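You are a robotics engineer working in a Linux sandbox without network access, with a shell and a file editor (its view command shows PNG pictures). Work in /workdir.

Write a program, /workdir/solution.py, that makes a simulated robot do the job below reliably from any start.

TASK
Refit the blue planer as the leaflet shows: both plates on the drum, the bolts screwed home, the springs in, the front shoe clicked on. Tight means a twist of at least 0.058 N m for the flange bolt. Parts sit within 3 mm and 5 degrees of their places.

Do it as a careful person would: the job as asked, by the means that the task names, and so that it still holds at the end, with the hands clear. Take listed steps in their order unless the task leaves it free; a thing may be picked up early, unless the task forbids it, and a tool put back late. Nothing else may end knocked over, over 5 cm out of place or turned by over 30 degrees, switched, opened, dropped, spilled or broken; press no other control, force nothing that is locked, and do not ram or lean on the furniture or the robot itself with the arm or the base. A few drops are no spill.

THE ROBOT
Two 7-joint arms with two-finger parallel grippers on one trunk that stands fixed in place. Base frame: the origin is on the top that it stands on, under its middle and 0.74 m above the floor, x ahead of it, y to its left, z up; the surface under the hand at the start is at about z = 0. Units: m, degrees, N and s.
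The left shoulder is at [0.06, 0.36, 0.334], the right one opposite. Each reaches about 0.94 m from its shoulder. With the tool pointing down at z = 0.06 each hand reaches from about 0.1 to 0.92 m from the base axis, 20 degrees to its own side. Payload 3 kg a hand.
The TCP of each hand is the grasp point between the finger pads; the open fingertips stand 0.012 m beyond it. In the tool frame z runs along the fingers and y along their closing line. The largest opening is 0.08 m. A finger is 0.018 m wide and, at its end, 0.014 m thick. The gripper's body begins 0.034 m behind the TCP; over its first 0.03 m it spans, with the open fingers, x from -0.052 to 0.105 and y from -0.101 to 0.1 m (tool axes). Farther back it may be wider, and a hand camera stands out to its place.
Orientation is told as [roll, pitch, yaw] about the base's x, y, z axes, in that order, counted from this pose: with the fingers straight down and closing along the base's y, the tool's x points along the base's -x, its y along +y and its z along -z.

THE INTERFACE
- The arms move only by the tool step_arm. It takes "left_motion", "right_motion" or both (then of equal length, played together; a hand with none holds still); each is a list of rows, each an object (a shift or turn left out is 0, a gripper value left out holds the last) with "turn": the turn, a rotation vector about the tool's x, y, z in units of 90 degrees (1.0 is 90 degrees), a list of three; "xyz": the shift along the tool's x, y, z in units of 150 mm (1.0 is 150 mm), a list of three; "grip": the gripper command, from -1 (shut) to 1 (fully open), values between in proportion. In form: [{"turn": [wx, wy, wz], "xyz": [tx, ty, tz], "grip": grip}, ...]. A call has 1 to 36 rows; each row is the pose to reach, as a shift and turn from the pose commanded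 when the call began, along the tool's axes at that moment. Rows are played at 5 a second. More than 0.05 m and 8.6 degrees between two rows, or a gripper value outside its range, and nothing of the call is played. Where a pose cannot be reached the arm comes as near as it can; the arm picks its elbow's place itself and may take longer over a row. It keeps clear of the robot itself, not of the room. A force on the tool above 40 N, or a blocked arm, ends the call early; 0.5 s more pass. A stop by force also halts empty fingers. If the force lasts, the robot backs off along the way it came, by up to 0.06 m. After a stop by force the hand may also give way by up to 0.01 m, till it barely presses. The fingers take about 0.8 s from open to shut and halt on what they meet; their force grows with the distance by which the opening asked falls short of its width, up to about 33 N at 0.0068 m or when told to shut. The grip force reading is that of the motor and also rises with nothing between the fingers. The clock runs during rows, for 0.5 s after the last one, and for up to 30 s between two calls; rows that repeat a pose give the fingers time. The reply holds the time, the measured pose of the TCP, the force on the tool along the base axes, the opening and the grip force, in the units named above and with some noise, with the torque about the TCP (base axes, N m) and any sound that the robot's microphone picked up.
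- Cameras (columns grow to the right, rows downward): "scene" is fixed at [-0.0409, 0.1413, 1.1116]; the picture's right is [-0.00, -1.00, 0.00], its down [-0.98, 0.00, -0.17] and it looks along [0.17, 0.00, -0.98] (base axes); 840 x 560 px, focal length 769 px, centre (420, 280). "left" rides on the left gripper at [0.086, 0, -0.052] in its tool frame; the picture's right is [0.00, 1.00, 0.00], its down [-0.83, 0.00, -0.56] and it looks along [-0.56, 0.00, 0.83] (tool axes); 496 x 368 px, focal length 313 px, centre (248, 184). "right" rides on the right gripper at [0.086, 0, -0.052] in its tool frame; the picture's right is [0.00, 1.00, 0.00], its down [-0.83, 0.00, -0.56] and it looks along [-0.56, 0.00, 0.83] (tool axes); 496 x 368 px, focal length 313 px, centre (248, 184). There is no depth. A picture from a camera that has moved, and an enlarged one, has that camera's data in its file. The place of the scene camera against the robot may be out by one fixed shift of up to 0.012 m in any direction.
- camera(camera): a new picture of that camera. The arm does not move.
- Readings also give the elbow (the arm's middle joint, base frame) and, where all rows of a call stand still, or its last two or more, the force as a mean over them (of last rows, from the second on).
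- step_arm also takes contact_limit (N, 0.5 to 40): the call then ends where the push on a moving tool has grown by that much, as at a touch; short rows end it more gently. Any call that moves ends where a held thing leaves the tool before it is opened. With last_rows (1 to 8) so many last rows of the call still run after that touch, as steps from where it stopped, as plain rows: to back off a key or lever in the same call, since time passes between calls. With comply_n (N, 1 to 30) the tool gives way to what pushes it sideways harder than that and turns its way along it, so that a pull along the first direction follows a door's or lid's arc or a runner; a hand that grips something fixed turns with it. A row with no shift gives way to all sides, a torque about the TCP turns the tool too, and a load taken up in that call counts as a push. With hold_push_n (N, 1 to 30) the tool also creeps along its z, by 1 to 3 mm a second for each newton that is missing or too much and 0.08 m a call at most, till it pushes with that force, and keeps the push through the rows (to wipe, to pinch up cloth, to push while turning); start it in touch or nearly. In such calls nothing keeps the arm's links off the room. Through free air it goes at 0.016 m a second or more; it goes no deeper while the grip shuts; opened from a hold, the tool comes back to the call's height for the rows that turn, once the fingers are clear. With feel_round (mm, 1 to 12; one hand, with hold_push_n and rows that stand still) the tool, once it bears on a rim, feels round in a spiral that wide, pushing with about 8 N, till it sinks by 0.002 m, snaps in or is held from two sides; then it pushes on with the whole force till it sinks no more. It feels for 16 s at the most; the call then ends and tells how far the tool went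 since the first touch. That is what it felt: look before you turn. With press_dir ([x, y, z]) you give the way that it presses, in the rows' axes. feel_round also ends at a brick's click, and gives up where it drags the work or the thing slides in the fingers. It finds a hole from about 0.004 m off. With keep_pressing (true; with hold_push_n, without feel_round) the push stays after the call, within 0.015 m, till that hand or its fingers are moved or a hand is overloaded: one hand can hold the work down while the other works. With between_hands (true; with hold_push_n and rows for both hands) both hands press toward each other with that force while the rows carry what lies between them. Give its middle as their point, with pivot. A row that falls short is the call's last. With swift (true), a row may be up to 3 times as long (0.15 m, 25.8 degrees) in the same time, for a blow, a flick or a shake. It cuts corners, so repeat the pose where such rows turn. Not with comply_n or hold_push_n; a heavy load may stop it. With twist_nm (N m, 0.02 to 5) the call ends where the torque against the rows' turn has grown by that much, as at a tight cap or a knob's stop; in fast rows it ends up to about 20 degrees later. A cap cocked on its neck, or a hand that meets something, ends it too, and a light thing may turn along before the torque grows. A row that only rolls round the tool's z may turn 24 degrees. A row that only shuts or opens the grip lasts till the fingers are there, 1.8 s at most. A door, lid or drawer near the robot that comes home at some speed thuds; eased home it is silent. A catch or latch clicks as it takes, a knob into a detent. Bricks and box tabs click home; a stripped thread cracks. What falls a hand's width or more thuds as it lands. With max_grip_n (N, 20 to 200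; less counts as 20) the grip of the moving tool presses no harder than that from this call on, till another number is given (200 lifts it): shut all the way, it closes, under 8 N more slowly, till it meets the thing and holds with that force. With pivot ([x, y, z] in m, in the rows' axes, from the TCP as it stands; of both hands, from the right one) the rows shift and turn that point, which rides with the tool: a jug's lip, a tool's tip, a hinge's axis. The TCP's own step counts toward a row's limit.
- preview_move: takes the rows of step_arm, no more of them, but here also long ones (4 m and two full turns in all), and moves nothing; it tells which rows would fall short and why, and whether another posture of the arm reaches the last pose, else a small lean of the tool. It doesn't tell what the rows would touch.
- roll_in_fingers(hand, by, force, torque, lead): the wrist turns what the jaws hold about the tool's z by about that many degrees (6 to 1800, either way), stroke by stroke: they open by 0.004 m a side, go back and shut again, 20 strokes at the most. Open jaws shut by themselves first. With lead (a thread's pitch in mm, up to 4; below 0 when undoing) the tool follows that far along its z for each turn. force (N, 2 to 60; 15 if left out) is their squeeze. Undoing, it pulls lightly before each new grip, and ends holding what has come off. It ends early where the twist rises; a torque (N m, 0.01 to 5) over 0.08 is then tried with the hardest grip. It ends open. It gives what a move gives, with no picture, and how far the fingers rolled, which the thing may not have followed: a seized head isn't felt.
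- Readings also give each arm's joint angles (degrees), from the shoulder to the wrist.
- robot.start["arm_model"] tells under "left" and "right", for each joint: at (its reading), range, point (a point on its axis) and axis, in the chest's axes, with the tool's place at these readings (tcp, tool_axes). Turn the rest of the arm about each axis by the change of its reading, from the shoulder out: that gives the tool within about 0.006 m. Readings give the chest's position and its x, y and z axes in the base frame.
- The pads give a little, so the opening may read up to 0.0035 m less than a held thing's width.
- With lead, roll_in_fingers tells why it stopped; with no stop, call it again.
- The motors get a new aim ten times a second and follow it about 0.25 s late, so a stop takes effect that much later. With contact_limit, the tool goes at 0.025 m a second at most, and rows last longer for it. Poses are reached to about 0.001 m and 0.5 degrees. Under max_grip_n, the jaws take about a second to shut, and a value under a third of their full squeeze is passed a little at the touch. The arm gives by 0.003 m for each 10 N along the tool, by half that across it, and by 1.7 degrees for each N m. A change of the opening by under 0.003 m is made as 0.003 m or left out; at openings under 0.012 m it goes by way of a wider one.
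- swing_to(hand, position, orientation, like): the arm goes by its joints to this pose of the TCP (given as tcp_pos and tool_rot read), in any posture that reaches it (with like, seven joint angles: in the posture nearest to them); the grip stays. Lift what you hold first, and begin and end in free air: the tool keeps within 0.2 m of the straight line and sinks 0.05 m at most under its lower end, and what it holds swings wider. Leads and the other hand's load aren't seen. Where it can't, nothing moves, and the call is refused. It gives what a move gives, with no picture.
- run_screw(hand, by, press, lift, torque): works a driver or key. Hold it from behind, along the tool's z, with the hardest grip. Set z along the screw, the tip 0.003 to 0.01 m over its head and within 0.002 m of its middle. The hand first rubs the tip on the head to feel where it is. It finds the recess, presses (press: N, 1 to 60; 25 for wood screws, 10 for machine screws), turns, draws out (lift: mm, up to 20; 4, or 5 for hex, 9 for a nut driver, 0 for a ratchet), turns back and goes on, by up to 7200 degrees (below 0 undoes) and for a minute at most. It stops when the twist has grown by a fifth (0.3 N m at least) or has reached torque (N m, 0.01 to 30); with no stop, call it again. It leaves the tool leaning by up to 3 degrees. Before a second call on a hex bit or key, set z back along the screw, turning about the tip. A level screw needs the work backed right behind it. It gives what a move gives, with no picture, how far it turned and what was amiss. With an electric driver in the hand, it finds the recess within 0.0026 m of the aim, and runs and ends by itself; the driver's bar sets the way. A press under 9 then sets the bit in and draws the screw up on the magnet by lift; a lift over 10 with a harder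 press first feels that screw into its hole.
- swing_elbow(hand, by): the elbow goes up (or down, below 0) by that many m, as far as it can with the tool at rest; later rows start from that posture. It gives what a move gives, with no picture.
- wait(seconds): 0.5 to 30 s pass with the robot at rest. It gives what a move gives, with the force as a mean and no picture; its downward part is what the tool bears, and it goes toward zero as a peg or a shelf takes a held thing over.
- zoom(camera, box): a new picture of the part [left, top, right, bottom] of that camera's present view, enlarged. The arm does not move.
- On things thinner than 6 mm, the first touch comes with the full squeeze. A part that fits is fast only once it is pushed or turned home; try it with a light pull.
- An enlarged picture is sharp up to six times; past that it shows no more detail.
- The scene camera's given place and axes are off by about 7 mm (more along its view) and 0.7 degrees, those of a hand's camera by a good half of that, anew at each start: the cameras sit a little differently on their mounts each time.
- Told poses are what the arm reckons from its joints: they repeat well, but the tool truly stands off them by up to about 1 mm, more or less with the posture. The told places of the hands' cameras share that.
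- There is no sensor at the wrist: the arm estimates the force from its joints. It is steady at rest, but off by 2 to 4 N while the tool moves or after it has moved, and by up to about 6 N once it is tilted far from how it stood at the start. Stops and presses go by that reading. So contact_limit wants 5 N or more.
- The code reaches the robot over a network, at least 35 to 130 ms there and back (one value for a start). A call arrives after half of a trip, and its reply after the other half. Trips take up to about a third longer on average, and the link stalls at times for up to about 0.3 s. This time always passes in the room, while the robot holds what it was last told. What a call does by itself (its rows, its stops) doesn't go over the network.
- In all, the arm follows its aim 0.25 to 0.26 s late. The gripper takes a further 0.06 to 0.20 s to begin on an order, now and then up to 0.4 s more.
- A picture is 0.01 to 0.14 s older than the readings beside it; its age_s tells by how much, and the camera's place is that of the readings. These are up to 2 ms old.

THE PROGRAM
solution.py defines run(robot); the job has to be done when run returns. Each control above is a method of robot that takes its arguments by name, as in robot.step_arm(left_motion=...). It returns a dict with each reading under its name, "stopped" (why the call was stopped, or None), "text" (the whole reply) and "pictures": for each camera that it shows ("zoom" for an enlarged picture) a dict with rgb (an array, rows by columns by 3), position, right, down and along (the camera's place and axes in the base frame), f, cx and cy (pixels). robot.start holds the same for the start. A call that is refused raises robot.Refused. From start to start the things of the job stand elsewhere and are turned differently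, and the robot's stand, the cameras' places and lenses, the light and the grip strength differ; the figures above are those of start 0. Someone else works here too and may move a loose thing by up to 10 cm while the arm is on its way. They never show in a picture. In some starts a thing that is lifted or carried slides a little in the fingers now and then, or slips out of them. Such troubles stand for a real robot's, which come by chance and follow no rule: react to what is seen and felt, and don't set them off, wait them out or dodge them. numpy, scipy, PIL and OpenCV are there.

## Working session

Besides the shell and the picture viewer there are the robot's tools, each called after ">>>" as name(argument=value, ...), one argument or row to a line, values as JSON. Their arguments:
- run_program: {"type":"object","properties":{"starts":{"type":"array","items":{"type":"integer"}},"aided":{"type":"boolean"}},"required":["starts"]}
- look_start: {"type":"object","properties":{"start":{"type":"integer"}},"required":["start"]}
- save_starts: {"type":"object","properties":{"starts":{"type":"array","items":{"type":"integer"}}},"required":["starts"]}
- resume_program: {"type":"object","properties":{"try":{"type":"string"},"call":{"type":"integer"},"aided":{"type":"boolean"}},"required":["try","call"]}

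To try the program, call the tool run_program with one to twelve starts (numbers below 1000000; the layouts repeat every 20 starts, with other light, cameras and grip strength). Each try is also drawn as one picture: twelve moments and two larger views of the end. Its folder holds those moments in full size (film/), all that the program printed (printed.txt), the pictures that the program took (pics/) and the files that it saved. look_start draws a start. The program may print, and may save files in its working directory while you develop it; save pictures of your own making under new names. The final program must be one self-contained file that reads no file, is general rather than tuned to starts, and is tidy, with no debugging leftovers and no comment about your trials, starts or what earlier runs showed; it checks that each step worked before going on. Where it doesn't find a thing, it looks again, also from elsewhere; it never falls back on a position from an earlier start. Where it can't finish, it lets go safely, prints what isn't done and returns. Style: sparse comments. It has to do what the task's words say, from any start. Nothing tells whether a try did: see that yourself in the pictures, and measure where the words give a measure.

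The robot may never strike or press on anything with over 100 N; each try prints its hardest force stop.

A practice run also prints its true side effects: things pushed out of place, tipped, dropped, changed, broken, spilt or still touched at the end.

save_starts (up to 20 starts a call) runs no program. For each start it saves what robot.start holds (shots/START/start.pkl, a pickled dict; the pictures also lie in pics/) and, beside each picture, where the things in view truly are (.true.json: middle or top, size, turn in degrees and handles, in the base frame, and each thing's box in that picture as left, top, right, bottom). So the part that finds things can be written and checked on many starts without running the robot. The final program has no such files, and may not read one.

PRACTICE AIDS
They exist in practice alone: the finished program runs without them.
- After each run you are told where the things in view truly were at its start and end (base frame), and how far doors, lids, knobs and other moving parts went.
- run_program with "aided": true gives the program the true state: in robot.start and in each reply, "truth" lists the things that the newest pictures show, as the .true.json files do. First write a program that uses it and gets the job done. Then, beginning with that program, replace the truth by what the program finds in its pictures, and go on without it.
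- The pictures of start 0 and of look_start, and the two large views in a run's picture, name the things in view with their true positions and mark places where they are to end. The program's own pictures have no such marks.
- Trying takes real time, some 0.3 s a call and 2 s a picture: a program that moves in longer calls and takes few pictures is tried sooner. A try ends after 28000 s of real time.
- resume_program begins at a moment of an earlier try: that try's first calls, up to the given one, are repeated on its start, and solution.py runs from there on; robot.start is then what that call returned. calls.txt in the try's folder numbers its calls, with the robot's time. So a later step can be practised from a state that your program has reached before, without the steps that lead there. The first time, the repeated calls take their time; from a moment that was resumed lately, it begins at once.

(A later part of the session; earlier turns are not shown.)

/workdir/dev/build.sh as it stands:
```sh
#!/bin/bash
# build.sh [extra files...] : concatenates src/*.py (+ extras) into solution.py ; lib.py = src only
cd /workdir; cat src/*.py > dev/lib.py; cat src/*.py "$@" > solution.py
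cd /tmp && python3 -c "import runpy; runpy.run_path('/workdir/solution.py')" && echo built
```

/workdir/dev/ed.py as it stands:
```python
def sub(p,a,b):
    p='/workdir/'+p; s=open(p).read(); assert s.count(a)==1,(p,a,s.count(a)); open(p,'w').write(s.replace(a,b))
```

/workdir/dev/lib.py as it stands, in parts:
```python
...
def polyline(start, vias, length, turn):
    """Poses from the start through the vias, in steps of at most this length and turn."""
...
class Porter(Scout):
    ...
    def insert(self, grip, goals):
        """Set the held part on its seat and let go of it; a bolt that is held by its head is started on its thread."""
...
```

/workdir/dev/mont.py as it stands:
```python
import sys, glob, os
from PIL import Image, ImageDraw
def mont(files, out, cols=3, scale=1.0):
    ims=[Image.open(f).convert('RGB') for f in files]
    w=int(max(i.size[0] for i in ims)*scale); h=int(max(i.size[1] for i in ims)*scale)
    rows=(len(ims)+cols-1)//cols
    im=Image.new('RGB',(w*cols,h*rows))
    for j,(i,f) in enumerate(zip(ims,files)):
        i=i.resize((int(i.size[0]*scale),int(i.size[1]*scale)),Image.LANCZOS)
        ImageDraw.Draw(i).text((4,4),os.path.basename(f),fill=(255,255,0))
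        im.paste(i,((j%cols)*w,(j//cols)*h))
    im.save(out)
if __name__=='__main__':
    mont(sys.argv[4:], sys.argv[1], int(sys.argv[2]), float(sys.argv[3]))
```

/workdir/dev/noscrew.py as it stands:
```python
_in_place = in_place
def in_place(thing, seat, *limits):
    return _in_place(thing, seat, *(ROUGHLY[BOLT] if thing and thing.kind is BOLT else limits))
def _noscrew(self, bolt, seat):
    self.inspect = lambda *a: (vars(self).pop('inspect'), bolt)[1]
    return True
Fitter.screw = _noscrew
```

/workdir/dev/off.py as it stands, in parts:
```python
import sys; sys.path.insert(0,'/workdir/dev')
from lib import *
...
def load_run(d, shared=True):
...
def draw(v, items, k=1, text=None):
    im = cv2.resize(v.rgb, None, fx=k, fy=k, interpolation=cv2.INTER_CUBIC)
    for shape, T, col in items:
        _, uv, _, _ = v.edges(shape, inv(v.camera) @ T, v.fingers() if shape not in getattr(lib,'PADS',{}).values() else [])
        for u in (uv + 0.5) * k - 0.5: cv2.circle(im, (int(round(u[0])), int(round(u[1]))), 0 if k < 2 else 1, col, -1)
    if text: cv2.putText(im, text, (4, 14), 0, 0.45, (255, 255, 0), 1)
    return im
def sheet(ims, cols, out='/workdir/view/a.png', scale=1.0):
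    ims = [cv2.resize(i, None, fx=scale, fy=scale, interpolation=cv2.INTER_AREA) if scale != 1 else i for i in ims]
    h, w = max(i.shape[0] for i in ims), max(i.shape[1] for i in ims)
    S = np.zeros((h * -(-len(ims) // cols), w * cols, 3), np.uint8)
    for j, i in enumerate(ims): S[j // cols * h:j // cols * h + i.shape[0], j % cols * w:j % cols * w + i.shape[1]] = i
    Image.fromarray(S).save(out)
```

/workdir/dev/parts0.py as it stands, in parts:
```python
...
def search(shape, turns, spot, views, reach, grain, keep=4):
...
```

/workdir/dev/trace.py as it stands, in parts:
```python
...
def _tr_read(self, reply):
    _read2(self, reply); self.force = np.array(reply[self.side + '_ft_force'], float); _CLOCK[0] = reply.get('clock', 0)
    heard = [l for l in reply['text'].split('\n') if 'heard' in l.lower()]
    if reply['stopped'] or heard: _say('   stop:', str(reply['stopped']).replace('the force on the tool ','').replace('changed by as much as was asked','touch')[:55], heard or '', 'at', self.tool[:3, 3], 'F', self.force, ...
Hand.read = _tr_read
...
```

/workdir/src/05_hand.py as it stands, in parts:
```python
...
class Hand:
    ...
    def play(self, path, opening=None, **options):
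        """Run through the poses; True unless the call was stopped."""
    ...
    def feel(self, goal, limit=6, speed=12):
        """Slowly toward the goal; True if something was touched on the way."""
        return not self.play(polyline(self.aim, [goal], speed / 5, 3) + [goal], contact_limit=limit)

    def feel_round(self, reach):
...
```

View /workdir/view/a.png

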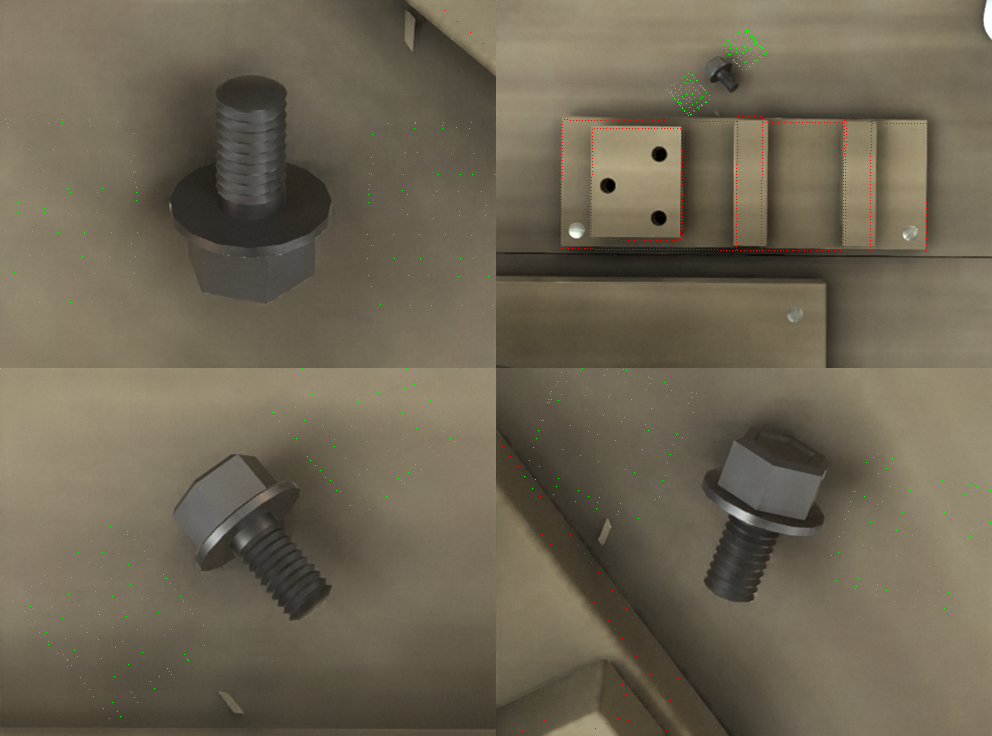

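```bash
cd /workdir && grep -B1 -h " pick (" runs/03[4-9]*/trace.txt runs/04*/trace.txt | grep -A1 "stop:" | grep -v "^--" | sed 's/stopped in //; s/; the commanded pos//; s/err \[[^]]*\] tilt [0-9]*//' | cut -c1-170 | tail -24; grep -h " pick (" runs/03[4-9]*/trace.txt runs/04*/trace.txt | wc -l
```

```text
  550    stop: row 1 (right hand): the force on the tool passed its limit at 40 N (the reading  at [-116.66  -28.59 -121.29] F [-2.6  0.8  1.3] o 12.1
  552 pick (spring@[-115.2  -31.1 -137.5] yaw 112 tilt 0 , [-116.6  -30.3 -122.2   -8.2  -13.6   39.2], 21) -> None  [0s] 
  484    stop: row 4 (right hand): the held thing left the toole is now the  at [-117.07  144.67  -81.99] F [-1.   0.4  0.1] o 0.0
  484 pick (bolt@[-115.7  145.4 -130.1] yaw 0 tilt 0 , [-117.2  144.5 -113.2   42.1    6.6 -157. ], 17) RAISED Trouble the right arm was stopped: row 4 (right hand): the 
  153    stop: row 1 (left hand): the force on the tool passed its limit at 40 N (the readings  at [-157.09  -52.12 -122.83] F [ 2.5 -0.2  1.7] o 12.2
  155 pick (grip spring@[-156.2  -51.5 -137.5] yaw 64 tilt 0  tool [-157.8  -51.9 -124.2   10.3   -7.7  -73. ] o 21.0) -> None  [0s] 
  441    stop: row 5 (left hand): the held thing left the t  at [-153.51  -29.26  -91.57] F [ 0.   0.7 -0.8] o 0.0
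  441 pick (grip spring@[-152.   -31.1 -137.5] yaw 58 tilt 0  tool [-153.8  -29.3 -123.5   -4.    -9.5  -45.8] o 21.0) RAISED Trouble the left arm was stopped: row 5 (lef
  166    stop: row 5 (right hand): the held thing left the   at [-131.96  240.28  -88.71] F [-0.1  0.6 -0.7] o 0.0
  166 pick (grip setting plate@[-133.3  240.  -130. ] yaw -0 tilt 0  tool [-132.7  240.  -120.7    0.    10.    -0. ] o 31.1) RAISED Trouble the right arm was stopped: ro
  245    stop: row 4 (right hand): touch  at [-131.25  121.63 -109.12] F [-1.3 -0.1  0.1] o 17.1
  245 pick (grip bolt@[-131.4  121.2 -129.9] yaw -0 tilt 0  tool [-131.4  121.2 -113.8    0.     0.    -9.1] o 17.0) RAISED Trouble the fingers met something on their way
  489    stop: row 1 (left hand): passed its limit at 40 N   at [-115.08  -30.09 -123.74] F [ 0.5 -0.2  0.6] o 12.5
  490 pick (grip spring@[-113.7  -31.  -137.5] yaw -59 tilt 0  tool [-114.6  -29.8 -123.5   -8.6  -19.   -14.3] o 21.0) -> None  [0s] 
  469    stop: row 2 (left hand): touche  at [-116.89  -32.28 -111.24] F [0.4 0.3 0.7] o 21.0
  469 pick (grip spring@[-113.9  -31.7 -137.5] yaw 122 tilt 0  tool [-116.5  -31.8 -123.5    0.2  -10.     1.9] o 21.0) RAISED Trouble the fingers met something on their 
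  332    stop: row 5 (right hand): touch  at [-190.68  170.17 -134.77] F [-3.1 -2.3  1.7] o 20.8
  332 pick (grip bolt@[-186.1  174.1 -144.6] yaw -39 tilt 102  tool [-190.2  170.5 -138.4   32.6   11.7 -137.2] w 14 o 21.0) RAISED Trouble the fingers met something on t
261
```

```bash
cd /workdir && grep -l "passed its limit" runs/0[34]*/trace.txt | tr '\n' ' '; echo; grep -H -A1 "passed its limit" runs/0[34]*/trace.txt | sed 's/stopped in //; s/; the commanded pos//' | cut -c1-210; echo; grep -H -B2 -A7 "met something" runs/04[56]*/trace.txt runs/03[4-9]*/trace.txt runs/04[0-4]*/trace.txt | sed 's/runs.//; s/.trace.txt//; s/stopped in //; s/; the commanded pos//' | cut -c1-190 | head -50
```

```text
runs/034_start15/trace.txt runs/034_start19/trace.txt runs/034_start4/trace.txt runs/035_start9/trace.txt runs/043_start12/trace.txt runs/046_start10/trace.txt 
runs/034_start15/trace.txt:  439    stop: row 2 (left hand): the force on the tool passed its limit at 40 N (the readings  at [ 22.26 -56.22   8.74] F [ 0.2 -0.1  0. ] o 12.4
runs/034_start15/trace.txt-  442 insert  -> None  [0s] 
--
runs/034_start19/trace.txt:  452    stop: row 17 (left hand): the force on the tool passed its limit at 40 N (the reading ['heard: snap'] at [ -0.22 -56.1   25.41] F [-0.2 -0.7  0.7] o 12.3
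runs/034_start19/trace.txt-  453 click ([  0.  -56.   13.5   0.    0.    0. ]) -> True  [0s] 
--
runs/034_start4/trace.txt:  550    stop: row 1 (right hand): the force on the tool passed its limit at 40 N (the reading  at [-116.66  -28.59 -121.29] F [-2.6  0.8  1.3] o 12.1
runs/034_start4/trace.txt-  552 pick (spring@[-115.2  -31.1 -137.5] yaw 112 tilt 0 err [ -1.8  -0.7 -33.8] tilt 11, [-116.6  -30.3 -122.2   -8.2  -13.6   39.2], 21) -> None  [0s] 
--
runs/035_start9/trace.txt: 1212    stop: row 17 (left hand): the force on the tool passed its limit at 40 N (the reading ['heard: snap'] at [  0.57 -55.73  24.94] F [-0.7  1.4  1.7] o 12.2
runs/035_start9/trace.txt- 1214 click ([  0.  -56.   13.5   0.    0.    0. ]) -> True  [0s] 
--
runs/043_start12/trace.txt:  153    stop: row 1 (left hand): the force on the tool passed its limit at 40 N (the readings  at [-157.09  -52.12 -122.83] F [ 2.5 -0.2  1.7] o 12.2
runs/043_start12/trace.txt-  155 pick (grip spring@[-156.2  -51.5 -137.5] yaw 64 tilt 0 err [ -2.4   1.6 -32.3] tilt 10 tool [-157.8  -51.9 -124.2   10.3   -7.7  -73. ] o 21.0) -> None  [0s] 
--
runs/043_start12/trace.txt:  448    stop: row 5 (left hand): the force on the tool passed its limit at 40 N (the readings  at [-127.75 -182.37  -95.23] F [0.2 2.5 0.2] o 0.0
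runs/043_start12/trace.txt-  453 drag  -> [ -77.6 -176.5 -136.7]  [5s] 
--
runs/043_start12/trace.txt:  714    stop: row 2 (left hand): the force on the tool passed its limit at 40 N (the readings ['heard: snap'] at [  0.18 -55.94  25.52] F [0.5 2.8 2.3] o 12.2
runs/043_start12/trace.txt-  716 click ([  0.  -56.   13.5   0.    0.    0. ]) -> True  [0s] 
--
runs/046_start10/trace.txt:  489    stop: row 1 (left hand): passed its limit at 40 N   at [-115.08  -30.09 -123.74] F [ 0.5 -0.2  0.6] o 12.5
runs/046_start10/trace.txt-  490 pick (grip spring@[-113.7  -31.  -137.5] yaw -59 tilt 0 err [1.2 0.  0.5] tilt 0 tool [-114.6  -29.8 -123.5   -8.6  -19.   -14.3] o 21.0) -> None  [0s] 

046_start1-  242 look_again (bolt@[-131.4  121.2 -129.9] yaw -0 tilt 0 err [-0.6  0.3  0.5] tilt 0) -> None [1.61, 1.65] [0s] 
046_start1-  245    stop: row 4 (right hand): touch  at [-131.25  121.63 -109.12] F [-1.3 -0.1  0.1] o 17.1
046_start1:  245 pick (grip bolt@[-131.4  121.2 -129.9] yaw -0 tilt 0 err [-0.6  0.3  0.5] tilt 0 tool [-131.4  121.2 -113.8    0.     0.    -9.1] o 17.0) RAISED Trouble the fingers met some
046_start1:  245 trouble the fingers met something on their way to the bolt
046_start1-  246 bring_out (right) -> None  [0s] 
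046_start1-  250 look_again (bolt@[-131.3  121.3 -129.6] yaw -0 tilt 0 err [-0.5  0.4  0.8] tilt 0) -> None [1.6, 1.64] [0s] 
046_start1-  256 pick (grip bolt@[-131.3  121.3 -129.6] yaw -0 tilt 0 err [ 14.5 -23.6   0.8] tilt 0 tool [-131.3  121.3 -113.5    0.     0.    -0. ] o 17.0) -> None  [0s] 
046_start1-  258 DROPPED near [-131.26  121.26   -3.25]
046_start1-  259 insert  RAISED Trouble the right arm was stopped: the held thing left the tool (test) []
046_start1-  259 trouble the right arm was stopped: the held thing left the tool (test)
046_start1-  261 LANDED bolt [-146.  145. -130.] tilt 0 yaw -90.0 foot [0.013, 0.031] from [-132.  121.   48.]
--
046_start15-  467 look_again (spring@[-113.9  -31.7 -137.5] yaw 122 tilt 0 err [0.7 0.4 0.4] tilt 0) -> None [1.27, 1.93] [0s] 
046_start15-  469    stop: row 2 (left hand): touche  at [-116.89  -32.28 -111.24] F [0.4 0.3 0.7] o 21.0
046_start15:  469 pick (grip spring@[-113.9  -31.7 -137.5] yaw 122 tilt 0 err [0.7 0.4 0.4] tilt 0 tool [-116.5  -31.8 -123.5    0.2  -10.     1.9] o 21.0) RAISED Trouble the fingers met som
046_start15:  469 trouble the fingers met something on their way to the spring
046_start15-  470 bring_out (left) -> None  [0s] 
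046_start15-  475 look_again (front shoe@[-135.5 -177.6 -135.8] yaw 163 tilt 0 err [ 1.1  0.6 -1. ] tilt 0) -> None [1.88, 1.83] [0s] 
046_start15-  482 pick (grip front shoe@[-135.5 -177.6 -135.8] yaw 163 tilt 0 err [  1.1  -0.4 -32. ] tilt 0 tool [-135.5 -177.6 -113.3    0.     0.   -17. ] o 65.0) -> None  [0s] 
046_start15-  483    stop: None ['heard: thud'] at [-135.23 -176.49   49.25] F [-0.7  0.8  0. ] o 66.5
046_start15-  483 DROPPED near [-135.46 -177.56   -3.16]
046_start15-  485 insert  RAISED Trouble the left arm was stopped: the held thing left the tool (test) []
046_start15-  485 trouble the left arm was stopped: the held thing left the tool (test)
```

```bash
cd /workdir && ls runs/043_start12; cat > /tmp/e6.py <<'EOF'
import sys; sys.path.insert(0,'/workdir/dev')
from ed import sub
sub('src/05_hand.py','''        """Slowly toward the goal; True if something was touched on the way."""
        return not self.play(polyline(self.aim, [goal], speed / 5, 3) + [goal], contact_limit=limit)
''','''        """Slowly toward the goal; True on a touch. The force is only estimated, so it must be felt twice."""
        return not any(self.play(polyline(self.aim, [goal], speed / 5, 3) + [goal], contact_limit=limit)
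                       for _ in range(2))
''')
sub('dev/trace.py',"'touch')[:55]","'touch').replace('stopped in ','').replace('; the commanded pos','')[:150 if 'limit' in str(reply['stopped']) else 45]")
EOF
python3 /tmp/e6.py; dev/build.sh dev/rec.py dev/trace.py dev/noscrew.py
```

```text
calls.txt
film
film.png
pics
printed.txt
snaps.pkl
solution.py
trace.txt
views.pkl
built
```

>>> run_program(
  starts=[0,4,6,7,10,11,12,16],
  aided=true,
)

```text
start 0: the program ran to its end; ended at 2618 s after 1391 calls; force stops 0; side effects: none; picture: runs/049_start0/film.png
truly, at the start (base frame, m): setting plate middle [0.144, 0.2, 0.021], turned -90.0 degrees; drum clamp plate middle [0.144, 0.148, 0.022], turned -90.0 degrees; shoe spring middle [0.147, -0.101, 0.014], turned -87.0 degrees; shoe spring middle [0.163, -0.071, 0.014], turned -90.0 degrees; flange bolt middle [0.091, 0.134, 0.007], turned -62.0 degrees; flange bolt middle [0.161, 0.105, 0.022], turned -90.0 degrees; flange bolt middle [0.146, 0.081, 0.022], turned -90.0 degrees; front shoe middle [0.14, -0.2, 0.014], turned -84.0 degrees; planer leaflet middle [0.477, 0.329, 0.133], turned -83.0 degrees
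truly, at the end (base frame, m): drum clamp plate middle [0.277, -0.04, 0.156], turned -90.0 degrees; shoe spring middle [0.299, -0.095, 0.147], turned 10.0 degrees; shoe spring middle [0.255, -0.096, 0.147], turned -111.0 degrees; flange bolt middle [0.277, -0.04, 0.16], turned 164.0 degrees; flange bolt middle [0.25, -0.04, 0.16], turned -122.0 degrees; flange bolt middle [0.304, -0.04, 0.16], turned -119.0 degrees; front shoe middle [0.277, -0.096, 0.149], turned -90.0 degrees
Setback: the fingers met something on their way to the bolt.
Setback: the fingers met something on their way to the bolt.
Setback: the right arm finds no way there.
Setback: no bolt was found.
Setback: there is no way to grip the spring.
Setback: there is no way to grip the spring.

start 4: the program ran to its end; ended at 1147 s after 569 calls; force stops 0; side effects: none; picture: runs/049_start4/film.png
truly, at the start (base frame, m): setting plate middle [0.194, 0.25, 0.021], turned -90.0 degrees; drum clamp plate middle [0.194, 0.198, 0.022], turned -90.0 degrees; shoe spring middle [0.175, -0.021, 0.014], turned -90.0 degrees; shoe spring middle [0.213, -0.021, 0.014], turned -90.0 degrees; flange bolt middle [0.181, 0.155, 0.022], turned -90.0 degrees; flange bolt middle [0.211, 0.155, 0.022], turned -90.0 degrees; flange bolt middle [0.216, 0.12, 0.022], turned 29.0 degrees; front shoe middle [0.194, -0.079, 0.025], turned -90.0 degrees; planer leaflet middle [0.545, 0.333, 0.133], turned -80.0 degrees
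truly, at the end (base frame, m): setting plate middle [0.327, 0.01, 0.153], turned -91.0 degrees; drum clamp plate middle [0.195, 0.179, 0.017], turned -90.0 degrees; shoe spring middle [0.175, -0.021, 0.014], turned -90.0 degrees; shoe spring middle [0.213, -0.021, 0.014], turned -90.0 degrees; flange bolt middle [0.181, 0.155, 0.022], turned -90.0 degrees; flange bolt middle [0.211, 0.155, 0.022], turned -90.0 degrees; flange bolt middle [0.216, 0.12, 0.022], turned 29.0 degrees; front shoe middle [0.194, -0.079, 0.025], turned -90.0 degrees
Setback: the right arm was stopped: stopped in row 5 (right hand): the held thing left the tool; the commanded pose is now the measured one.
Setback: there is no way to grip the clamp plate.
Setback: there is no way to grip the clamp plate.
Setback: there is no way to grip the clamp plate.
Setback: there is no way to grip the clamp plate.
Not done: clamp plate, bolt, bolt, bolt, spring, spring, front shoe.

start 6: the program ran to its end; ended at 1095 s after 633 calls; force stops 1, the hardest at 40 N; side effects: none; picture: runs/049_start6/film.png
truly, at the start (base frame, m): setting plate middle [0.244, 0.2, 0.021], turned -90.0 degrees; drum clamp plate middle [0.244, 0.148, 0.022], turned -90.0 degrees; shoe spring middle [0.25, -0.101, 0.014], turned -88.0 degrees; shoe spring middle [0.263, -0.071, 0.014], turned -90.0 degrees; flange bolt middle [0.231, 0.105, 0.022], turned -90.0 degrees; flange bolt middle [0.261, 0.105, 0.022], turned -90.0 degrees; flange bolt middle [0.246, 0.081, 0.022], turned -90.0 degrees; front shoe middle [0.251, -0.185, 0.02], turned -179.0 degrees; planer leaflet middle [0.557, 0.299, 0.133], turned -73.0 degrees
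truly, at the end (base frame, m): drum clamp plate middle [0.377, -0.04, 0.156], turned -90.0 degrees; shoe spring middle [0.399, -0.095, 0.147], turned 169.0 degrees; shoe spring middle [0.355, -0.096, 0.147], turned -114.0 degrees; flange bolt middle [0.404, -0.04, 0.16], turned -119.0 degrees; flange bolt middle [0.35, -0.04, 0.16], turned -114.0 degrees; flange bolt middle [0.377, -0.04, 0.16], turned -120.0 degrees; front shoe middle [0.377, -0.096, 0.149], turned -90.0 degrees
Setback: no spring was found.

start 7: the program ran to its end; ended at 1181 s after 693 calls; force stops 0; side effects: none; picture: runs/049_start7/film.png
truly, at the start (base frame, m): setting plate middle [0.244, 0.2, 0.021], turned -90.0 degrees; drum clamp plate middle [0.244, 0.148, 0.022], turned -90.0 degrees; shoe spring middle [0.263, -0.071, 0.014], turned -90.0 degrees; flange bolt middle [0.231, 0.105, 0.022], turned -90.0 degrees; flange bolt middle [0.261, 0.105, 0.022], turned -90.0 degrees; flange bolt middle [0.239, 0.07, 0.022], turned -34.0 degrees; front shoe middle [0.239, -0.203, 0.014], turned -87.0 degrees; planer leaflet middle [0.547, 0.333, 0.133], turned -77.0 degrees
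truly, at the end (base frame, m): drum clamp plate middle [0.377, -0.04, 0.156], turned -90.0 degrees; shoe spring middle [0.399, -0.096, 0.147], turned 172.0 degrees; shoe spring middle [0.355, -0.096, 0.147], turned -111.0 degrees; flange bolt middle [0.404, -0.04, 0.16], turned -120.0 degrees; flange bolt middle [0.35, -0.04, 0.16], turned -122.0 degrees; flange bolt middle [0.377, -0.04, 0.16], turned -60.0 degrees; front shoe middle [0.377, -0.096, 0.149], turned -90.0 degrees
Setback: no spring was found.

start 10: the program ran to its end; ended at 505 s after 352 calls; force stops 0; side effects: none; picture: runs/049_start10/film.png
truly, at the start (base frame, m): setting plate middle [0.194, 0.2, 0.021], turned -90.0 degrees; drum clamp plate middle [0.194, 0.148, 0.022], turned -90.0 degrees; shoe spring middle [0.175, -0.071, 0.014], turned -90.0 degrees; shoe spring middle [0.213, -0.071, 0.014], turned -90.0 degrees; flange bolt middle [0.181, 0.105, 0.022], turned -90.0 degrees; flange bolt middle [0.211, 0.105, 0.022], turned -90.0 degrees; flange bolt middle [0.196, 0.081, 0.022], turned -90.0 degrees; front shoe middle [0.194, -0.129, 0.025], turned -90.0 degrees; planer leaflet middle [0.525, 0.27, 0.133], turned -83.0 degrees
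truly, at the end (base frame, m): setting plate middle [0.327, -0.04, 0.153], turned -90.0 degrees; drum clamp plate middle [0.327, -0.04, 0.156], turned -90.0 degrees; shoe spring middle [0.304, -0.096, 0.147], turned -44.0 degrees; shoe spring middle [0.348, -0.096, 0.147], turned -68.0 degrees; flange bolt middle [0.354, -0.04, 0.16], turned -120.0 degrees; flange bolt middle [0.3, -0.04, 0.16], turned -119.0 degrees; flange bolt middle [0.327, -0.04, 0.16], turned -120.0 degrees; front shoe middle [0.327, -0.096, 0.149], turned -90.0 degrees; pivot nut middle [0.327, -0.42, 0.049], turned -90.0 degrees

start 11: the program ran to its end; ended at 494 s after 197 calls; force stops 0; side effects: none; picture: runs/049_start11/film.png
truly, at the start (base frame, m): setting plate middle [0.244, 0.15, 0.021], turned -90.0 degrees; drum clamp plate middle [0.244, 0.098, 0.022], turned -90.0 degrees; shoe spring middle [0.225, -0.121, 0.014], turned -90.0 degrees; shoe spring middle [0.263, -0.121, 0.014], turned -90.0 degrees; flange bolt middle [0.231, 0.055, 0.022], turned -90.0 degrees; flange bolt middle [0.261, 0.055, 0.022], turned -90.0 degrees; flange bolt middle [0.246, 0.031, 0.022], turned -90.0 degrees; front shoe middle [0.317, -0.345, 0.017], turned 36.0 degrees; planer leaflet middle [0.579, 0.168, 0.133], turned -75.0 degrees
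truly, at the end (base frame, m): setting plate middle [0.377, -0.09, 0.153], turned -90.0 degrees; drum clamp plate middle [0.243, 0.049, 0.032], turned -169.0 degrees; shoe spring middle [0.225, -0.121, 0.014], turned -90.0 degrees; shoe spring middle [0.263, -0.121, 0.014], turned -90.0 degrees; flange bolt middle [0.261, 0.054, 0.022], turned -87.0 degrees; front shoe middle [0.317, -0.345, 0.017], turned 36.0 degrees; planer leaflet middle [0.579, 0.168, 0.133], turned -75.0 degrees
Setback: the right arm was stopped: stopped in row 9 (right hand): the held thing left the tool; the commanded pose is now the measured one.
Setback: there is no way to grip the clamp plate.
Setback: there is no way to grip the clamp plate.
Setback: there is no way to grip the clamp plate.
Setback: there is no way to grip the clamp plate.
Not done: clamp plate, bolt, bolt, bolt, spring, spring, front shoe.

start 12: the program ran to its end; ended at 1332 s after 673 calls; force stops 1, the hardest at 40 N; side effects: none; picture: runs/049_start12/film.png
truly, at the start (base frame, m): setting plate middle [0.194, 0.15, 0.021], turned -90.0 degrees; drum clamp plate middle [0.194, 0.098, 0.022], turned -90.0 degrees; shoe spring middle [0.17, -0.142, 0.014], turned -103.0 degrees; shoe spring middle [0.221, -0.145, 0.014], turned -84.0 degrees; flange bolt middle [0.181, 0.055, 0.022], turned -90.0 degrees; flange bolt middle [0.211, 0.055, 0.022], turned -90.0 degrees; flange bolt middle [0.196, 0.031, 0.022], turned -90.0 degrees; front shoe middle [0.193, -0.237, 0.018], turned -168.0 degrees; planer leaflet middle [0.549, 0.291, 0.133], turned -81.0 degrees
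truly, at the end (base frame, m): drum clamp plate middle [0.327, -0.09, 0.156], turned -90.0 degrees; shoe spring middle [0.305, -0.146, 0.147], turned -68.0 degrees; shoe spring middle [0.221, -0.145, 0.014], turned -84.0 degrees; flange bolt middle [0.354, -0.09, 0.16], turned -121.0 degrees; flange bolt middle [0.3, -0.09, 0.16], turned -114.0 degrees; flange bolt middle [0.327, -0.09, 0.16], turned -120.0 degrees; front shoe middle [0.193, -0.237, 0.018], turned -168.0 degrees
Setback: there is no way to grip the spring.
Setback: the fingers met something on their way to the spring.
Setback: the fingers met something on their way to the spring.
Setback: the fingers met something on their way to the spring.
Setback: the fingers met something on their way to the spring.
Setback: the fingers met something on their way to the spring.
Setback: the fingers met something on their way to the spring.
Setback: there is no way to grip the spring.
Setback: there is no way to grip the spring.
Setback: there is no way to grip the spring.
Setback: there is no way to grip the spring.
Not done: spring, front shoe.

start 16: the program ran to its end; ended at 775 s after 528 calls; force stops 1, the hardest at 40 N; side effects: none; picture: runs/049_start16/film.png
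truly, at the start (base frame, m): setting plate middle [0.244, 0.1, 0.021], turned -90.0 degrees; drum clamp plate middle [0.244, 0.048, 0.022], turned -90.0 degrees; shoe spring middle [0.223, -0.196, 0.014], turned -80.0 degrees; shoe spring middle [0.263, -0.171, 0.014], turned -90.0 degrees; flange bolt middle [0.231, 0.005, 0.022], turned -90.0 degrees; flange bolt middle [0.261, 0.005, 0.022], turned -90.0 degrees; flange bolt middle [0.246, -0.019, 0.022], turned -90.0 degrees; front shoe middle [0.241, -0.286, 0.018], turned 133.0 degrees; planer leaflet middle [0.619, 0.196, 0.133], turned -94.0 degrees; pivot nut middle [0.377, -0.52, 0.049], turned -90.0 degrees
truly, at the end (base frame, m): setting plate middle [0.377, -0.14, 0.153], turned -90.0 degrees; drum clamp plate middle [0.377, -0.14, 0.156], turned -90.0 degrees; shoe spring middle [0.4, -0.196, 0.147], turned -156.0 degrees; shoe spring middle [0.355, -0.196, 0.147], turned -88.0 degrees; flange bolt middle [0.377, -0.14, 0.16], turned -120.0 degrees; flange bolt middle [0.35, -0.14, 0.16], turned -120.0 degrees; flange bolt middle [0.404, -0.14, 0.16], turned -120.0 degrees; front shoe middle [0.377, -0.196, 0.149], turned -90.0 degrees; pivot nut middle [0.377, -0.52, 0.049], turned -90.0 degrees
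Setback: the right arm was stopped: stopped in row 5 (right hand): the held thing left the tool; the commanded pose is now the measured one.
Setback: the front shoe is not home.
Setback: the front shoe is not home.
```

```bash
cd /workdir && cat > dev/tr.sh <<'EOF'
#!/bin/bash
# tr.sh RUN from to [width]: trace lines between robot times, shortened
awk -v a=$2 -v b=$3 '$1>=a && $1<=b' /workdir/runs/$1/trace.txt | grep -vE "bring_out|rebase|swing" | sed -E 's/ +/ /g; s/\[0s\]//; s/ -> None//; s/\[ /[/g; s/ \]/]/g; s/(left|right) hand/h/' | cut -c1-${4:-170}
EOF
chmod +x dev/tr.sh; dev/tr.sh 049_start4 170 330 | head -24; echo; dev/tr.sh 049_start11 180 400 | head -20; python3 dev/mont.py view/a.png 3 0.9 $(ls runs/049_start4/pics/*.png | sort -V | tail -40 | head -3) $(ls runs/049_start11/pics/*.png | sort -V | tail -3) >/dev/null; ls runs/049_start4/pics/*.png | wc -l
```

```text
 174 pick (grip setting plate@[-133.3 240. -130.2] yaw -0 tilt 0 err [0.3 -0.3 -31.4] tilt 0 tool [-132.8 240.2 -120.9 0. 10. -0.1] w 24 o 31.1)  
 178 in_hand -> [-0.8 -0. 8. 0.2 -10.4 -0.]  slid [0.1 0. -0.1 0.2 -0.4 -0.]
 182 stop: row 5 (h): touche now lies on the ro at [0.35 -3.08 18.76] F [-0.6 1.1 1.] o 22.8
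 183 stop: row 3 (h): touche now lies on the ro at [0.35 -3.18 18.66] F [0.2 0.4 0.5] o 22.8
 186 insert  
 190 inspect -> setting plate@[0.2 0.3 1.] yaw -1 tilt 0 err [0.7 -0.3 -0.3] tilt 0 [1.37] [1s] 
 196 look_again (clamp plate@[-133.7 188.3 -129.5] yaw 0 tilt 0 err [-0.2 -0.2 0.3] tilt 0) [1.23, 1.34]  
 202 stop: row 5 (h): the held thing left the t at [-133.22 188.46 -89.01] F [-0.3 -0.2 -0.7] o 0.0
 202 pick (grip clamp plate@[-133.7 188.3 -129.5] yaw 0 tilt 0 err [-1.2 17.8 5.3] tilt 25 tool [-133.7 188.1 -121.1 0. -0. 0.1] w 27 o 32.6) RAISED Trouble the right arm
 202 PRINT Setback: the right arm was stopped: stopped in row 5 (h): the held thing left the tool; the commanded pose is now the measured one.
 205 recover ()  
 230 examine -> clamp plate@[-132.8 168.8 -133.6] yaw 0 tilt 22 err [-0.3 -0.7 1.1] tilt 24 [0.63, 1.15, 1.31] [10s] 
 261 examine -> bolt@[-147.2 144.7 -128.8] yaw -0 tilt 0 err [-0.6 -0.9 0.9] tilt 0 [0.51, 1.54] [8s] 
 289 examine -> bolt@[-117.3 145. -128.5] yaw 0 tilt 0 err [-0.7 -0.5 1.2] tilt 0 [0.57, 1.49] [8s] 
 319 examine -> bolt@[-112.1 109.1 -129.6] yaw -1 tilt 7 err [-0.6 -1.4 0.1] tilt 7 [0.6, 1.5, 1.5] [13s] 
 319 scan ([-133. 185. -140.]) [39s] 
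 319 lay  
 319 move_out  
 319 drag [18s] 
 319 PRINT Setback: there is no way to grip the clamp plate.

 189 examine -> bolt@[-115.5 144.4 -129.8] yaw 3 tilt 0 err [0.4 -0.2 0.5] tilt 0 [0.61, 1.51] [7s] 
 189 scan ([-103. 125. -140.]) [13s] 
 189 lay  
 189 move_out  
 189 drag [18s] 
 189 PRINT Setback: there is no way to grip the clamp plate.
 217 recover ()  
 267 examine -> clamp plate@[-134.3 139.4 -119.4] yaw -77 tilt 21 err [-1.4 0.1 0.3] tilt 159 [0.92, 0.59, 1.25] [8s] 
 288 examine -> bolt@[-115.9 143.9 -129.2] yaw 3 tilt 0 err [-1. -0.4 0.6] tilt 0 [0.68, 1.56] [8s] 
 288 scan ([-133. 185. -140.]) [16s] 
 288 lay  
 288 move_out  
 288 drag [25s] 
 288 PRINT Setback: there is no way to grip the clamp plate.
 321 recover ()  
 353 examine -> clamp plate@[-133.9 139.7 -120.1] yaw -77 tilt 21 err [0. 0. 0.2] tilt 159 [0.98, 0.58, 1.24] [8s] 
 373 examine -> bolt@[-115.3 144.2 -130.] yaw 3 tilt 0 err [0.6 -0.5 0.3] tilt 0 [0.55, 1.53] [8s] 
 373 scan ([-133. 185. -140.]) [16s] 
 373 lay  
 373 move_out  
107
```

```bash
cd /workdir && cat > dev/pv.py <<'EOF'
# pv.py cols scale RUN:tagpattern:index[,index] ... : montage of recorded views
from off import *
import re
ims=[]
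for a in sys.argv[3:]:
    d,pat,idx=a.split(':'); vs=[v for v in load_run('/workdir/runs/'+d,shared=False) if re.search(pat,v.tag)]
    for i in (map(int,idx.split(',')) if idx else range(len(vs))): ims.append(draw(vs[i],[],1,'%s %d'%(d[4:],i)))
sheet(ims,int(sys.argv[1]),scale=float(sys.argv[2]))
EOF
python3 dev/pv.py 3 0.8 '049_start4:view<scan:2' '049_start4:pair<examine:10,11' '049_start11:view<scan:-1' '049_start11:pair<examine:-4,-3'
```

```text
(no output)
```

View /workdir/view/a.png

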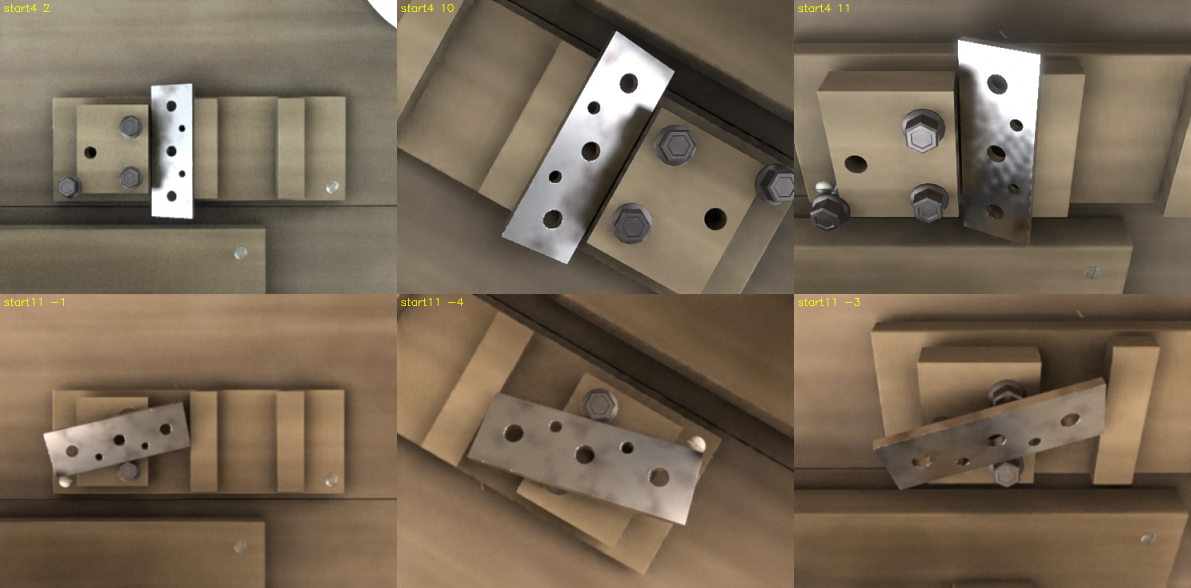

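```bash
cd /workdir && dev/tr.sh 049_start12 340 760 230 | grep -v "look_again\|scan (" | head -42
```

```text
 348 examine -> bolt@[-156.6 -51.5 -142.2] yaw 42 tilt 0 err [-129.8 -52.2 -150.2] tilt 0 [1.21, 1.22] [9s] 
 348 lay [3s] 
 348 move_out [1s] 
 348 drag [6s] 
 348 PRINT Setback: there is no way to grip the spring.
 372 recover ()  
 409 examine -> front shoe@[-134.5 -146.7 -135.1] yaw -74 tilt 42 err [0.3 0.1 -1.] tilt 42 [0.19, 1.27, 1.26] [9s] 
 434 examine -> spring@[-155.9 -49.8 -136.4] yaw -1 tilt 11 err [1.5 1.9 1.7] tilt 0 [1.52, 1.04, 2.0] [15s] 
 464 examine -> spring@[-105.4 -53.8 -137.5] yaw 121 tilt 0 err [1. 1. 0.6] tilt 0 [2.17] [4s] 
 476 stop: row 2 (h): touche now lies on the ro at [-158.45 -50.61 -110.18] F [-0.1 1.6 0.3] o 20.9
 477 stop: row 2 (h): touche now lies on the ro at [-158.55 -50.81 -110.18] F [-0.6 -2.1 -0.4] o 20.9
 477 pick (grip spring@[-156.2 -50.3 -137.5] yaw -3 tilt 0 err [1.2 1.3 0.6] tilt 0 tool [-158.2 -50.3 -122.2 -6.8 -27.1 -69.] w 14 o 21.0) RAISED Trouble the fingers met something on their way to the spring []
 477 PRINT Setback: the fingers met something on their way to the spring.
 480 recover ()  
 505 examine -> front shoe@[-134.9 -146.5 -135.1] yaw -74 tilt 42 err [-0. 0.3 -1.] tilt 42 [0.18, 1.27, 1.26] [9s] 
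 526 examine -> spring@[-105.7 -54.2 -137.5] yaw 121 tilt 0 err [0.7 0.7 0.6] tilt 0 [2.22] [3s] 
 546 examine -> spring@[-156. -50. -135.8] yaw 121 tilt 13 err [1.4 1.6 2.3] tilt 0 [1.55, 1.08, 1.95] [13s] 
 567 stop: row 3 (h): touche now lies on the ro at [-158.76 -49.64 -111.12] F [0.6 2.1 -0.1] o 20.9
 568 stop: row 2 (h): touche now lies on the ro at [-158.86 -49.74 -111.12] F [0.9 1.4 0.1] o 20.9
 568 pick (grip spring@[-156.2 -50.6 -137.5] yaw 115 tilt 0 err [1.2 1. 0.6] tilt 0 tool [-158.7 -49.1 -121.3 -8.1 -24. -62.6] w 14 o 21.0) RAISED Trouble the fingers met something on their way to the spring []
 568 PRINT Setback: the fingers met something on their way to the spring.
 571 recover ()  
 597 examine -> front shoe@[-134.5 -146.6 -135.2] yaw -74 tilt 42 err [0.3 0.1 -1.] tilt 42 [0.19, 1.27, 1.27] [9s] 
 622 examine -> spring@[-156.3 -50. -135.5] yaw 120 tilt 13 err [1.2 1.6 2.7] tilt 0 [1.53, 1.03, 1.93] [13s] 
 650 examine -> spring@[-105.1 -54.3 -137.5] yaw -176 tilt 0 err [1.4 0.6 0.6] tilt 0 [2.16] [4s] 
 666 stop: row 2 (h): passed its limit at 40 N (the readings are from after the stop)e is now the measured one at [-158.89 -48.83 -110.63] F [2.5 0.3 0.9] o 20.9
 666 stop: row 2 (h): touche now lies on the ro at [-158.99 -48.83 -110.73] F [2.5 2.4 -0.8] o 20.9
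 666 pick (grip spring@[-156.3 -50.5 -137.5] yaw 113 tilt 0 err [1.1 1.2 0.6] tilt 0 tool [-159. -49.2 -121. -7.4 -24. -61.6] w 14 o 21.0) RAISED Trouble the fingers met something on their way to the spring []
 666 PRINT Setback: the fingers met something on their way to the spring.
 669 recover ()  
 694 examine -> front shoe@[-134.7 -146.5 -135.] yaw -74 tilt 42 err [0.1 0.3 -0.8] tilt 42 [0.19, 1.26, 1.27] [9s] 
 717 examine -> spring@[-105.7 -54.2 -137.5] yaw 121 tilt 0 err [0.8 0.6 0.6] tilt 0 [2.24] [3s] 
 736 examine -> spring@[-156.1 -50.1 -135.5] yaw 120 tilt 13 err [1.3 1.6 2.7] tilt 0 [1.55, 1.01, 1.95] [11s] 
```

```bash
cd /workdir && dev/tr.sh 049_start12 270 347 200 | grep -v "look_again"; dev/tr.sh 049_start12 760 1340 150 | grep -E "pick|examine -> sp|drag|lay|move_out" | head -14; python3 dev/pv.py 4 0.7 '049_start12:view<scan:3' '049_start12:pair<examine:14,15,18,19' '049_start12:look_again:6,7'
```

```text
 312 examine -> front shoe@[-134.4 -146.6 -134.4] yaw -73 tilt 42 err [-0.5 -0.5 -0.2] tilt 42 [0.2, 1.32, 1.33] [8s] 
 337 examine -> spring@[-105.4 -54.9 -137.5] yaw 119 tilt 0 err [0.5 -0.8 0.6] tilt 0 [2.05] [2s] 
 762 pick (grip spring@[-156.3 -50.8 -137.5] yaw 118 tilt 0 err [1.1 0.8 0.6] tilt 0 tool [-158.8 -49.2 -121. -27.4 9. 115.7] w 14 o 21.0) RAISED Trou
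 811 examine -> spring@[-156.3 -50.2 -134.6] yaw -119 tilt 13 err [1.1 1.4 3.5] tilt 0 [1.54, 1.07, 1.92] [10s] 
 837 examine -> spring@[-105.3 -54. -137.5] yaw -177 tilt 0 err [1.1 0.8 0.6] tilt 0 [2.14] [3s] 
 856 pick (grip spring@[-156.3 -50.5 -134.8] yaw -119 tilt 8 err [1.1 1.1 3.3] tilt 0 tool [-158.9 -49.2 -120.1 -27.1 9.6 114.2] w 14 o 21.0) RAISED T
 901 examine -> spring@[-105.2 -54.1 -137.5] yaw -176 tilt 0 err [1.3 0.8 0.6] tilt 0 [2.09] [3s] 
 926 examine -> spring@[-156.2 -50.1 -135.7] yaw 120 tilt 14 err [1.2 1.6 2.4] tilt 0 [1.55, 1.04, 1.94] [13s] 
 951 pick (grip spring@[-156.2 -50.6 -137.5] yaw 117 tilt 0 err [1.2 1.1 0.6] tilt 0 tool [-160. -49.3 -121.3 -7.8 -36. -64.2] w 14 o 21.0) RAISED Tro
 1000 examine -> spring@[-105.7 -54.2 -137.5] yaw 121 tilt 0 err [0.8 0.7 0.6] tilt 0 [2.22] [3s] 
 1019 examine -> spring@[-155.9 -50. -136.2] yaw 121 tilt 13 err [1.5 1.6 1.9] tilt 0 [1.55, 1.07, 1.96] [12s] 
 1044 pick (grip spring@[-156.2 -50.5 -137.5] yaw 116 tilt 0 err [0.2 2.1 -31.4] tilt 12 tool [-158.9 -51.2 -122.2 -2.1 -27.5 -81.5] w 14 o 21.0)  
 1092 lay [2s] 
 1092 move_out [1s] 
 1092 drag [7s] 
 1161 examine -> spring@[-105. -54.5 -137.5] yaw 120 tilt 0 err [1.1 0.8 0.6] tilt 0 [2.2] [3s] 
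```

View /workdir/view/a.png

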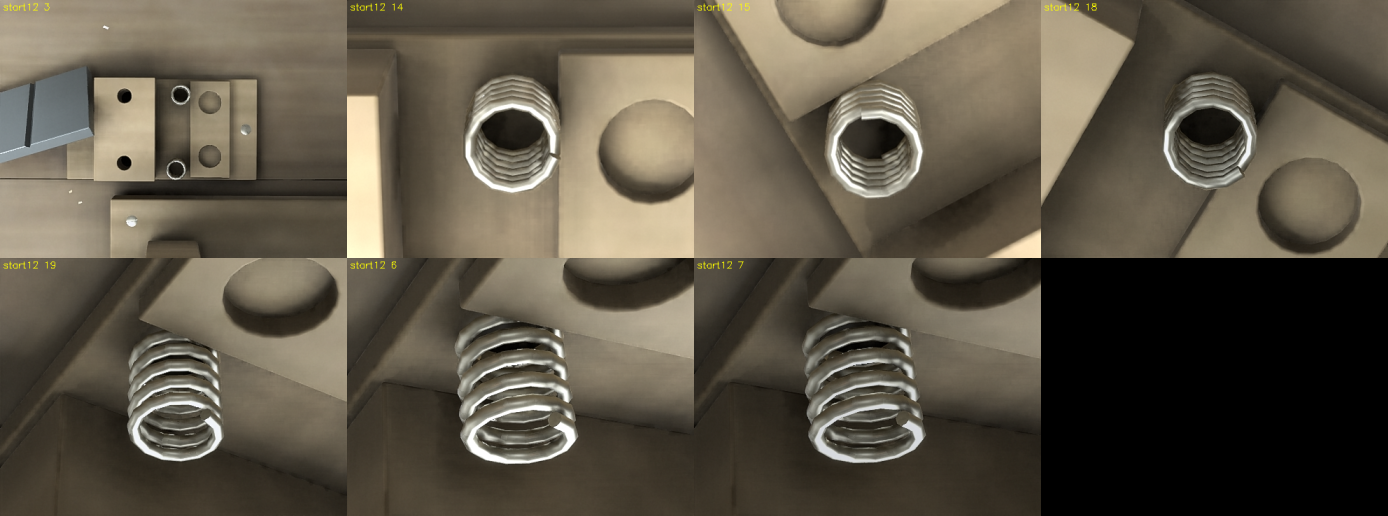

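```bash
cd /workdir && dev/tr.sh 049_start0 300 1000 175 | grep -v "look_again\|scan (" | sed 's/e now lies on the ro//; s/ RAISED Trouble the fingers.*/ MET/' | grep -v "PRINT\|recover\|^ *[0-9]* lay RAISED" | head -34; echo; dev/tr.sh 049_start16 640 800 160 | sed 's/e now lies on the ro//' | grep -v look_again| tail -16
```

```text
 311 stop: row 5 (h): touch at [-190.65 170.67 -134.84] F [-3.3 -2.7 2.4] o 20.8
 312 stop: row 2 (h): touch at [-190.65 170.57 -134.84] F [-3.8 -1.9 1.6] o 20.8
 312 pick (grip bolt@[-186.2 174.3 -144.5] yaw -39 tilt 102 err [-0.3 0.1 0.5] tilt 102 tool [-190.4 170.7 -138.3 32.5 11.7 -137.1] w 14 o 21.0) MET
 312 lay MET
 333 examine -> bolt@[-186.1 174.3 -144.6] yaw -39 tilt 102 err [-0.2 0.1 0.4] tilt 102 [0.38, 1.19, 0.37] [24s] 
 400 stop: row 4 (h): touch at [-190.37 169.78 -134.34] F [-4.2 -2.7 2.1] o 20.8
 402 stop: row 2 (h): touch at [-190.57 169.88 -134.44] F [-2.7 -2. 1.6] o 20.8
 402 pick (grip bolt@[-186.2 174.3 -144.6] yaw -39 tilt 102 err [-0.4 0.2 0.5] tilt 102 tool [-190.3 170.7 -138.3 32.5 11.7 -137.2] w 14 o 21.0) MET
 402 lay MET
 423 examine -> bolt@[-186. 174.2 -144.9] yaw -39 tilt 102 err [-0.2 0.1 0.1] tilt 102 [0.4, 0.82, 0.39] [25s] 
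 471 lay [11s] 
 493 stop: row 5 (h): touch at [-184.23 173.5 -137.31] F [-1.2 -0.7 3.2] o 20.8
 496 pick (grip bolt@[-185.9 174. -144.4] yaw -39 tilt 102 err [-0. -0.1 -31.4] tilt 102 tool [-184.5 173.5 -138.7 -3.1 19.8 17.8] w 14 o 21.2)  
 506 stop: row 6 (h): touch at [21.73 -249.38 -137.27] F [-0.5 -0.3 1.2] o 12.3
 510 set_down  
 510 move_out -> [20. -250. -152.] [6s] 
 527 examine -> bolt@[19.7 -250.7 -144.7] yaw 20 tilt 102 err [-0.6 -0.9 0.2] tilt 102 [0.35, 1.5, 1.5] [13s] 
 527 lay [1s] 
 560 stop: row 5 (h): touch at [22.2 -249.93 -137.43] F [0.8 0.3 1.7] o 21.3
 564 pick (grip bolt@[20.1 -250.7 -144.4] yaw 20 tilt 102 err [-0.2 -0.8 -31.4] tilt 104 tool [21. -249.8 -138.5 -13.6 16.8 77.2] w 14 o 21.1)  
 564 preview 4 [-48.56 379.34 -138.42] h would fall short: row 3, 4 (row 3: the arm would meet the robot's body; short by 0.028 m and 0.0 degrees; no clear posture reaches the
 564 preview 4 [-48.56 379.34 -138.42] h would fall short: row 3, 4 (row 3: the arm would meet the robot's body; short by 0.029 m and 0.0 degrees; no clear posture reaches the
 564 set_down RAISED NoWay the right arm finds no way there []
 564 move_out RAISED NoWay the right arm finds no way there []
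 572 stop: row 10 (h): touche now lies on the r at [21.4 -249.43 -137.13] F [-0.3 -0.8 3.2] o 12.3
 573 stop: row 2 (h): touch at [21.3 -249.53 -137.13] F [-0.2 -0.7 2.8] o 12.3
 632 examine [0.35, 0.68, 0.4] [25s] 
 676 examine -> front shoe@[-137. -161.6 -138.] yaw 6 tilt 41 err [-1.4 0.5 -0.1] tilt 42 [0.22, 1.32, 1.32] [6s] 
 697 examine -> bolt@[19.4 -250.7 -142.5] yaw 143 tilt 103 err [-1.6 0.5 2.4] tilt 102 [0.36, 0.66, 0.38] [23s] 
 751 pick (grip bolt@[19.5 -250.7 -143.5] yaw 148 tilt 102 err [-0.4 0.4 -31.6] tilt 102 tool [19.7 -253.9 -135.4 6.2 6.8 -84.4] w 14 o 21.0)  
 767 set_down  
 767 lay -> [20. -250. -152.] [10s] 
 785 examine [0.34, 0.63, 0.3] [23s] 
 842 examine -> spring@[-114.9 -32.8 -137.5] yaw -120 tilt 0 err [-1.6 0.2 0.5] tilt 0 [2.16] [2s] 

 699 stop: row 3 (h): touchw at [0.09 -56.47 26.63] F [0. 2.3 3.2] o 12.3
 709 click ([0. -56. 13.5 0. 0. 0.]) -> False  
 709 PRINT Setback: the front shoe is not home.
 712 recover ()  
 716 inspect -> front shoe@[0.5 -56.1 -2.5] yaw -0 tilt 0 err [0.1 0.8 -0.8] tilt 0 [1.51] [1s] 
 722 stop: row 6 (h): touchw at [0.59 -56.48 26.46] F [-0.1 1.1 2.2] o 12.3
 723 stop: row 3 (h): touchw at [0.29 -56.58 26.46] F [0.3 0.6 2.4] o 12.3
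 734 click ([0. -56. 13.5 0. 0. 0.]) -> False  
 734 PRINT Setback: the front shoe is not home.
 736 recover ()  
 741 inspect -> front shoe@[0.3 -56.2 -2.6] yaw -0 tilt 0 err [-0.1 0.6 -0.9] tilt 0 [1.53] [1s] 
 750 stop: row 5 (h): touchw at [0. -55.11 26.55] F [0.9 0. 1.2] o 12.3
 751 stop: row 3 (h): touchw at [0.1 -55.51 26.55] F [1.3 0.1 2.] o 12.3
 760 stop: row 2 (h): passed its limit at 40 N (the readings are from after the stop)e is now the measured one ['heard: snap'] at [-0.1 -55.81 25.35] F [1.1 0.3
 762 click ([0. -56. 13.5 0. 0. 0.]) -> True  
 773 inspect -> front shoe@[-0.1 -56.1 -3.5] yaw -0 tilt 0 err [-0.5 0.8 -0.8] tilt 0 [1.51] [1s] 
```

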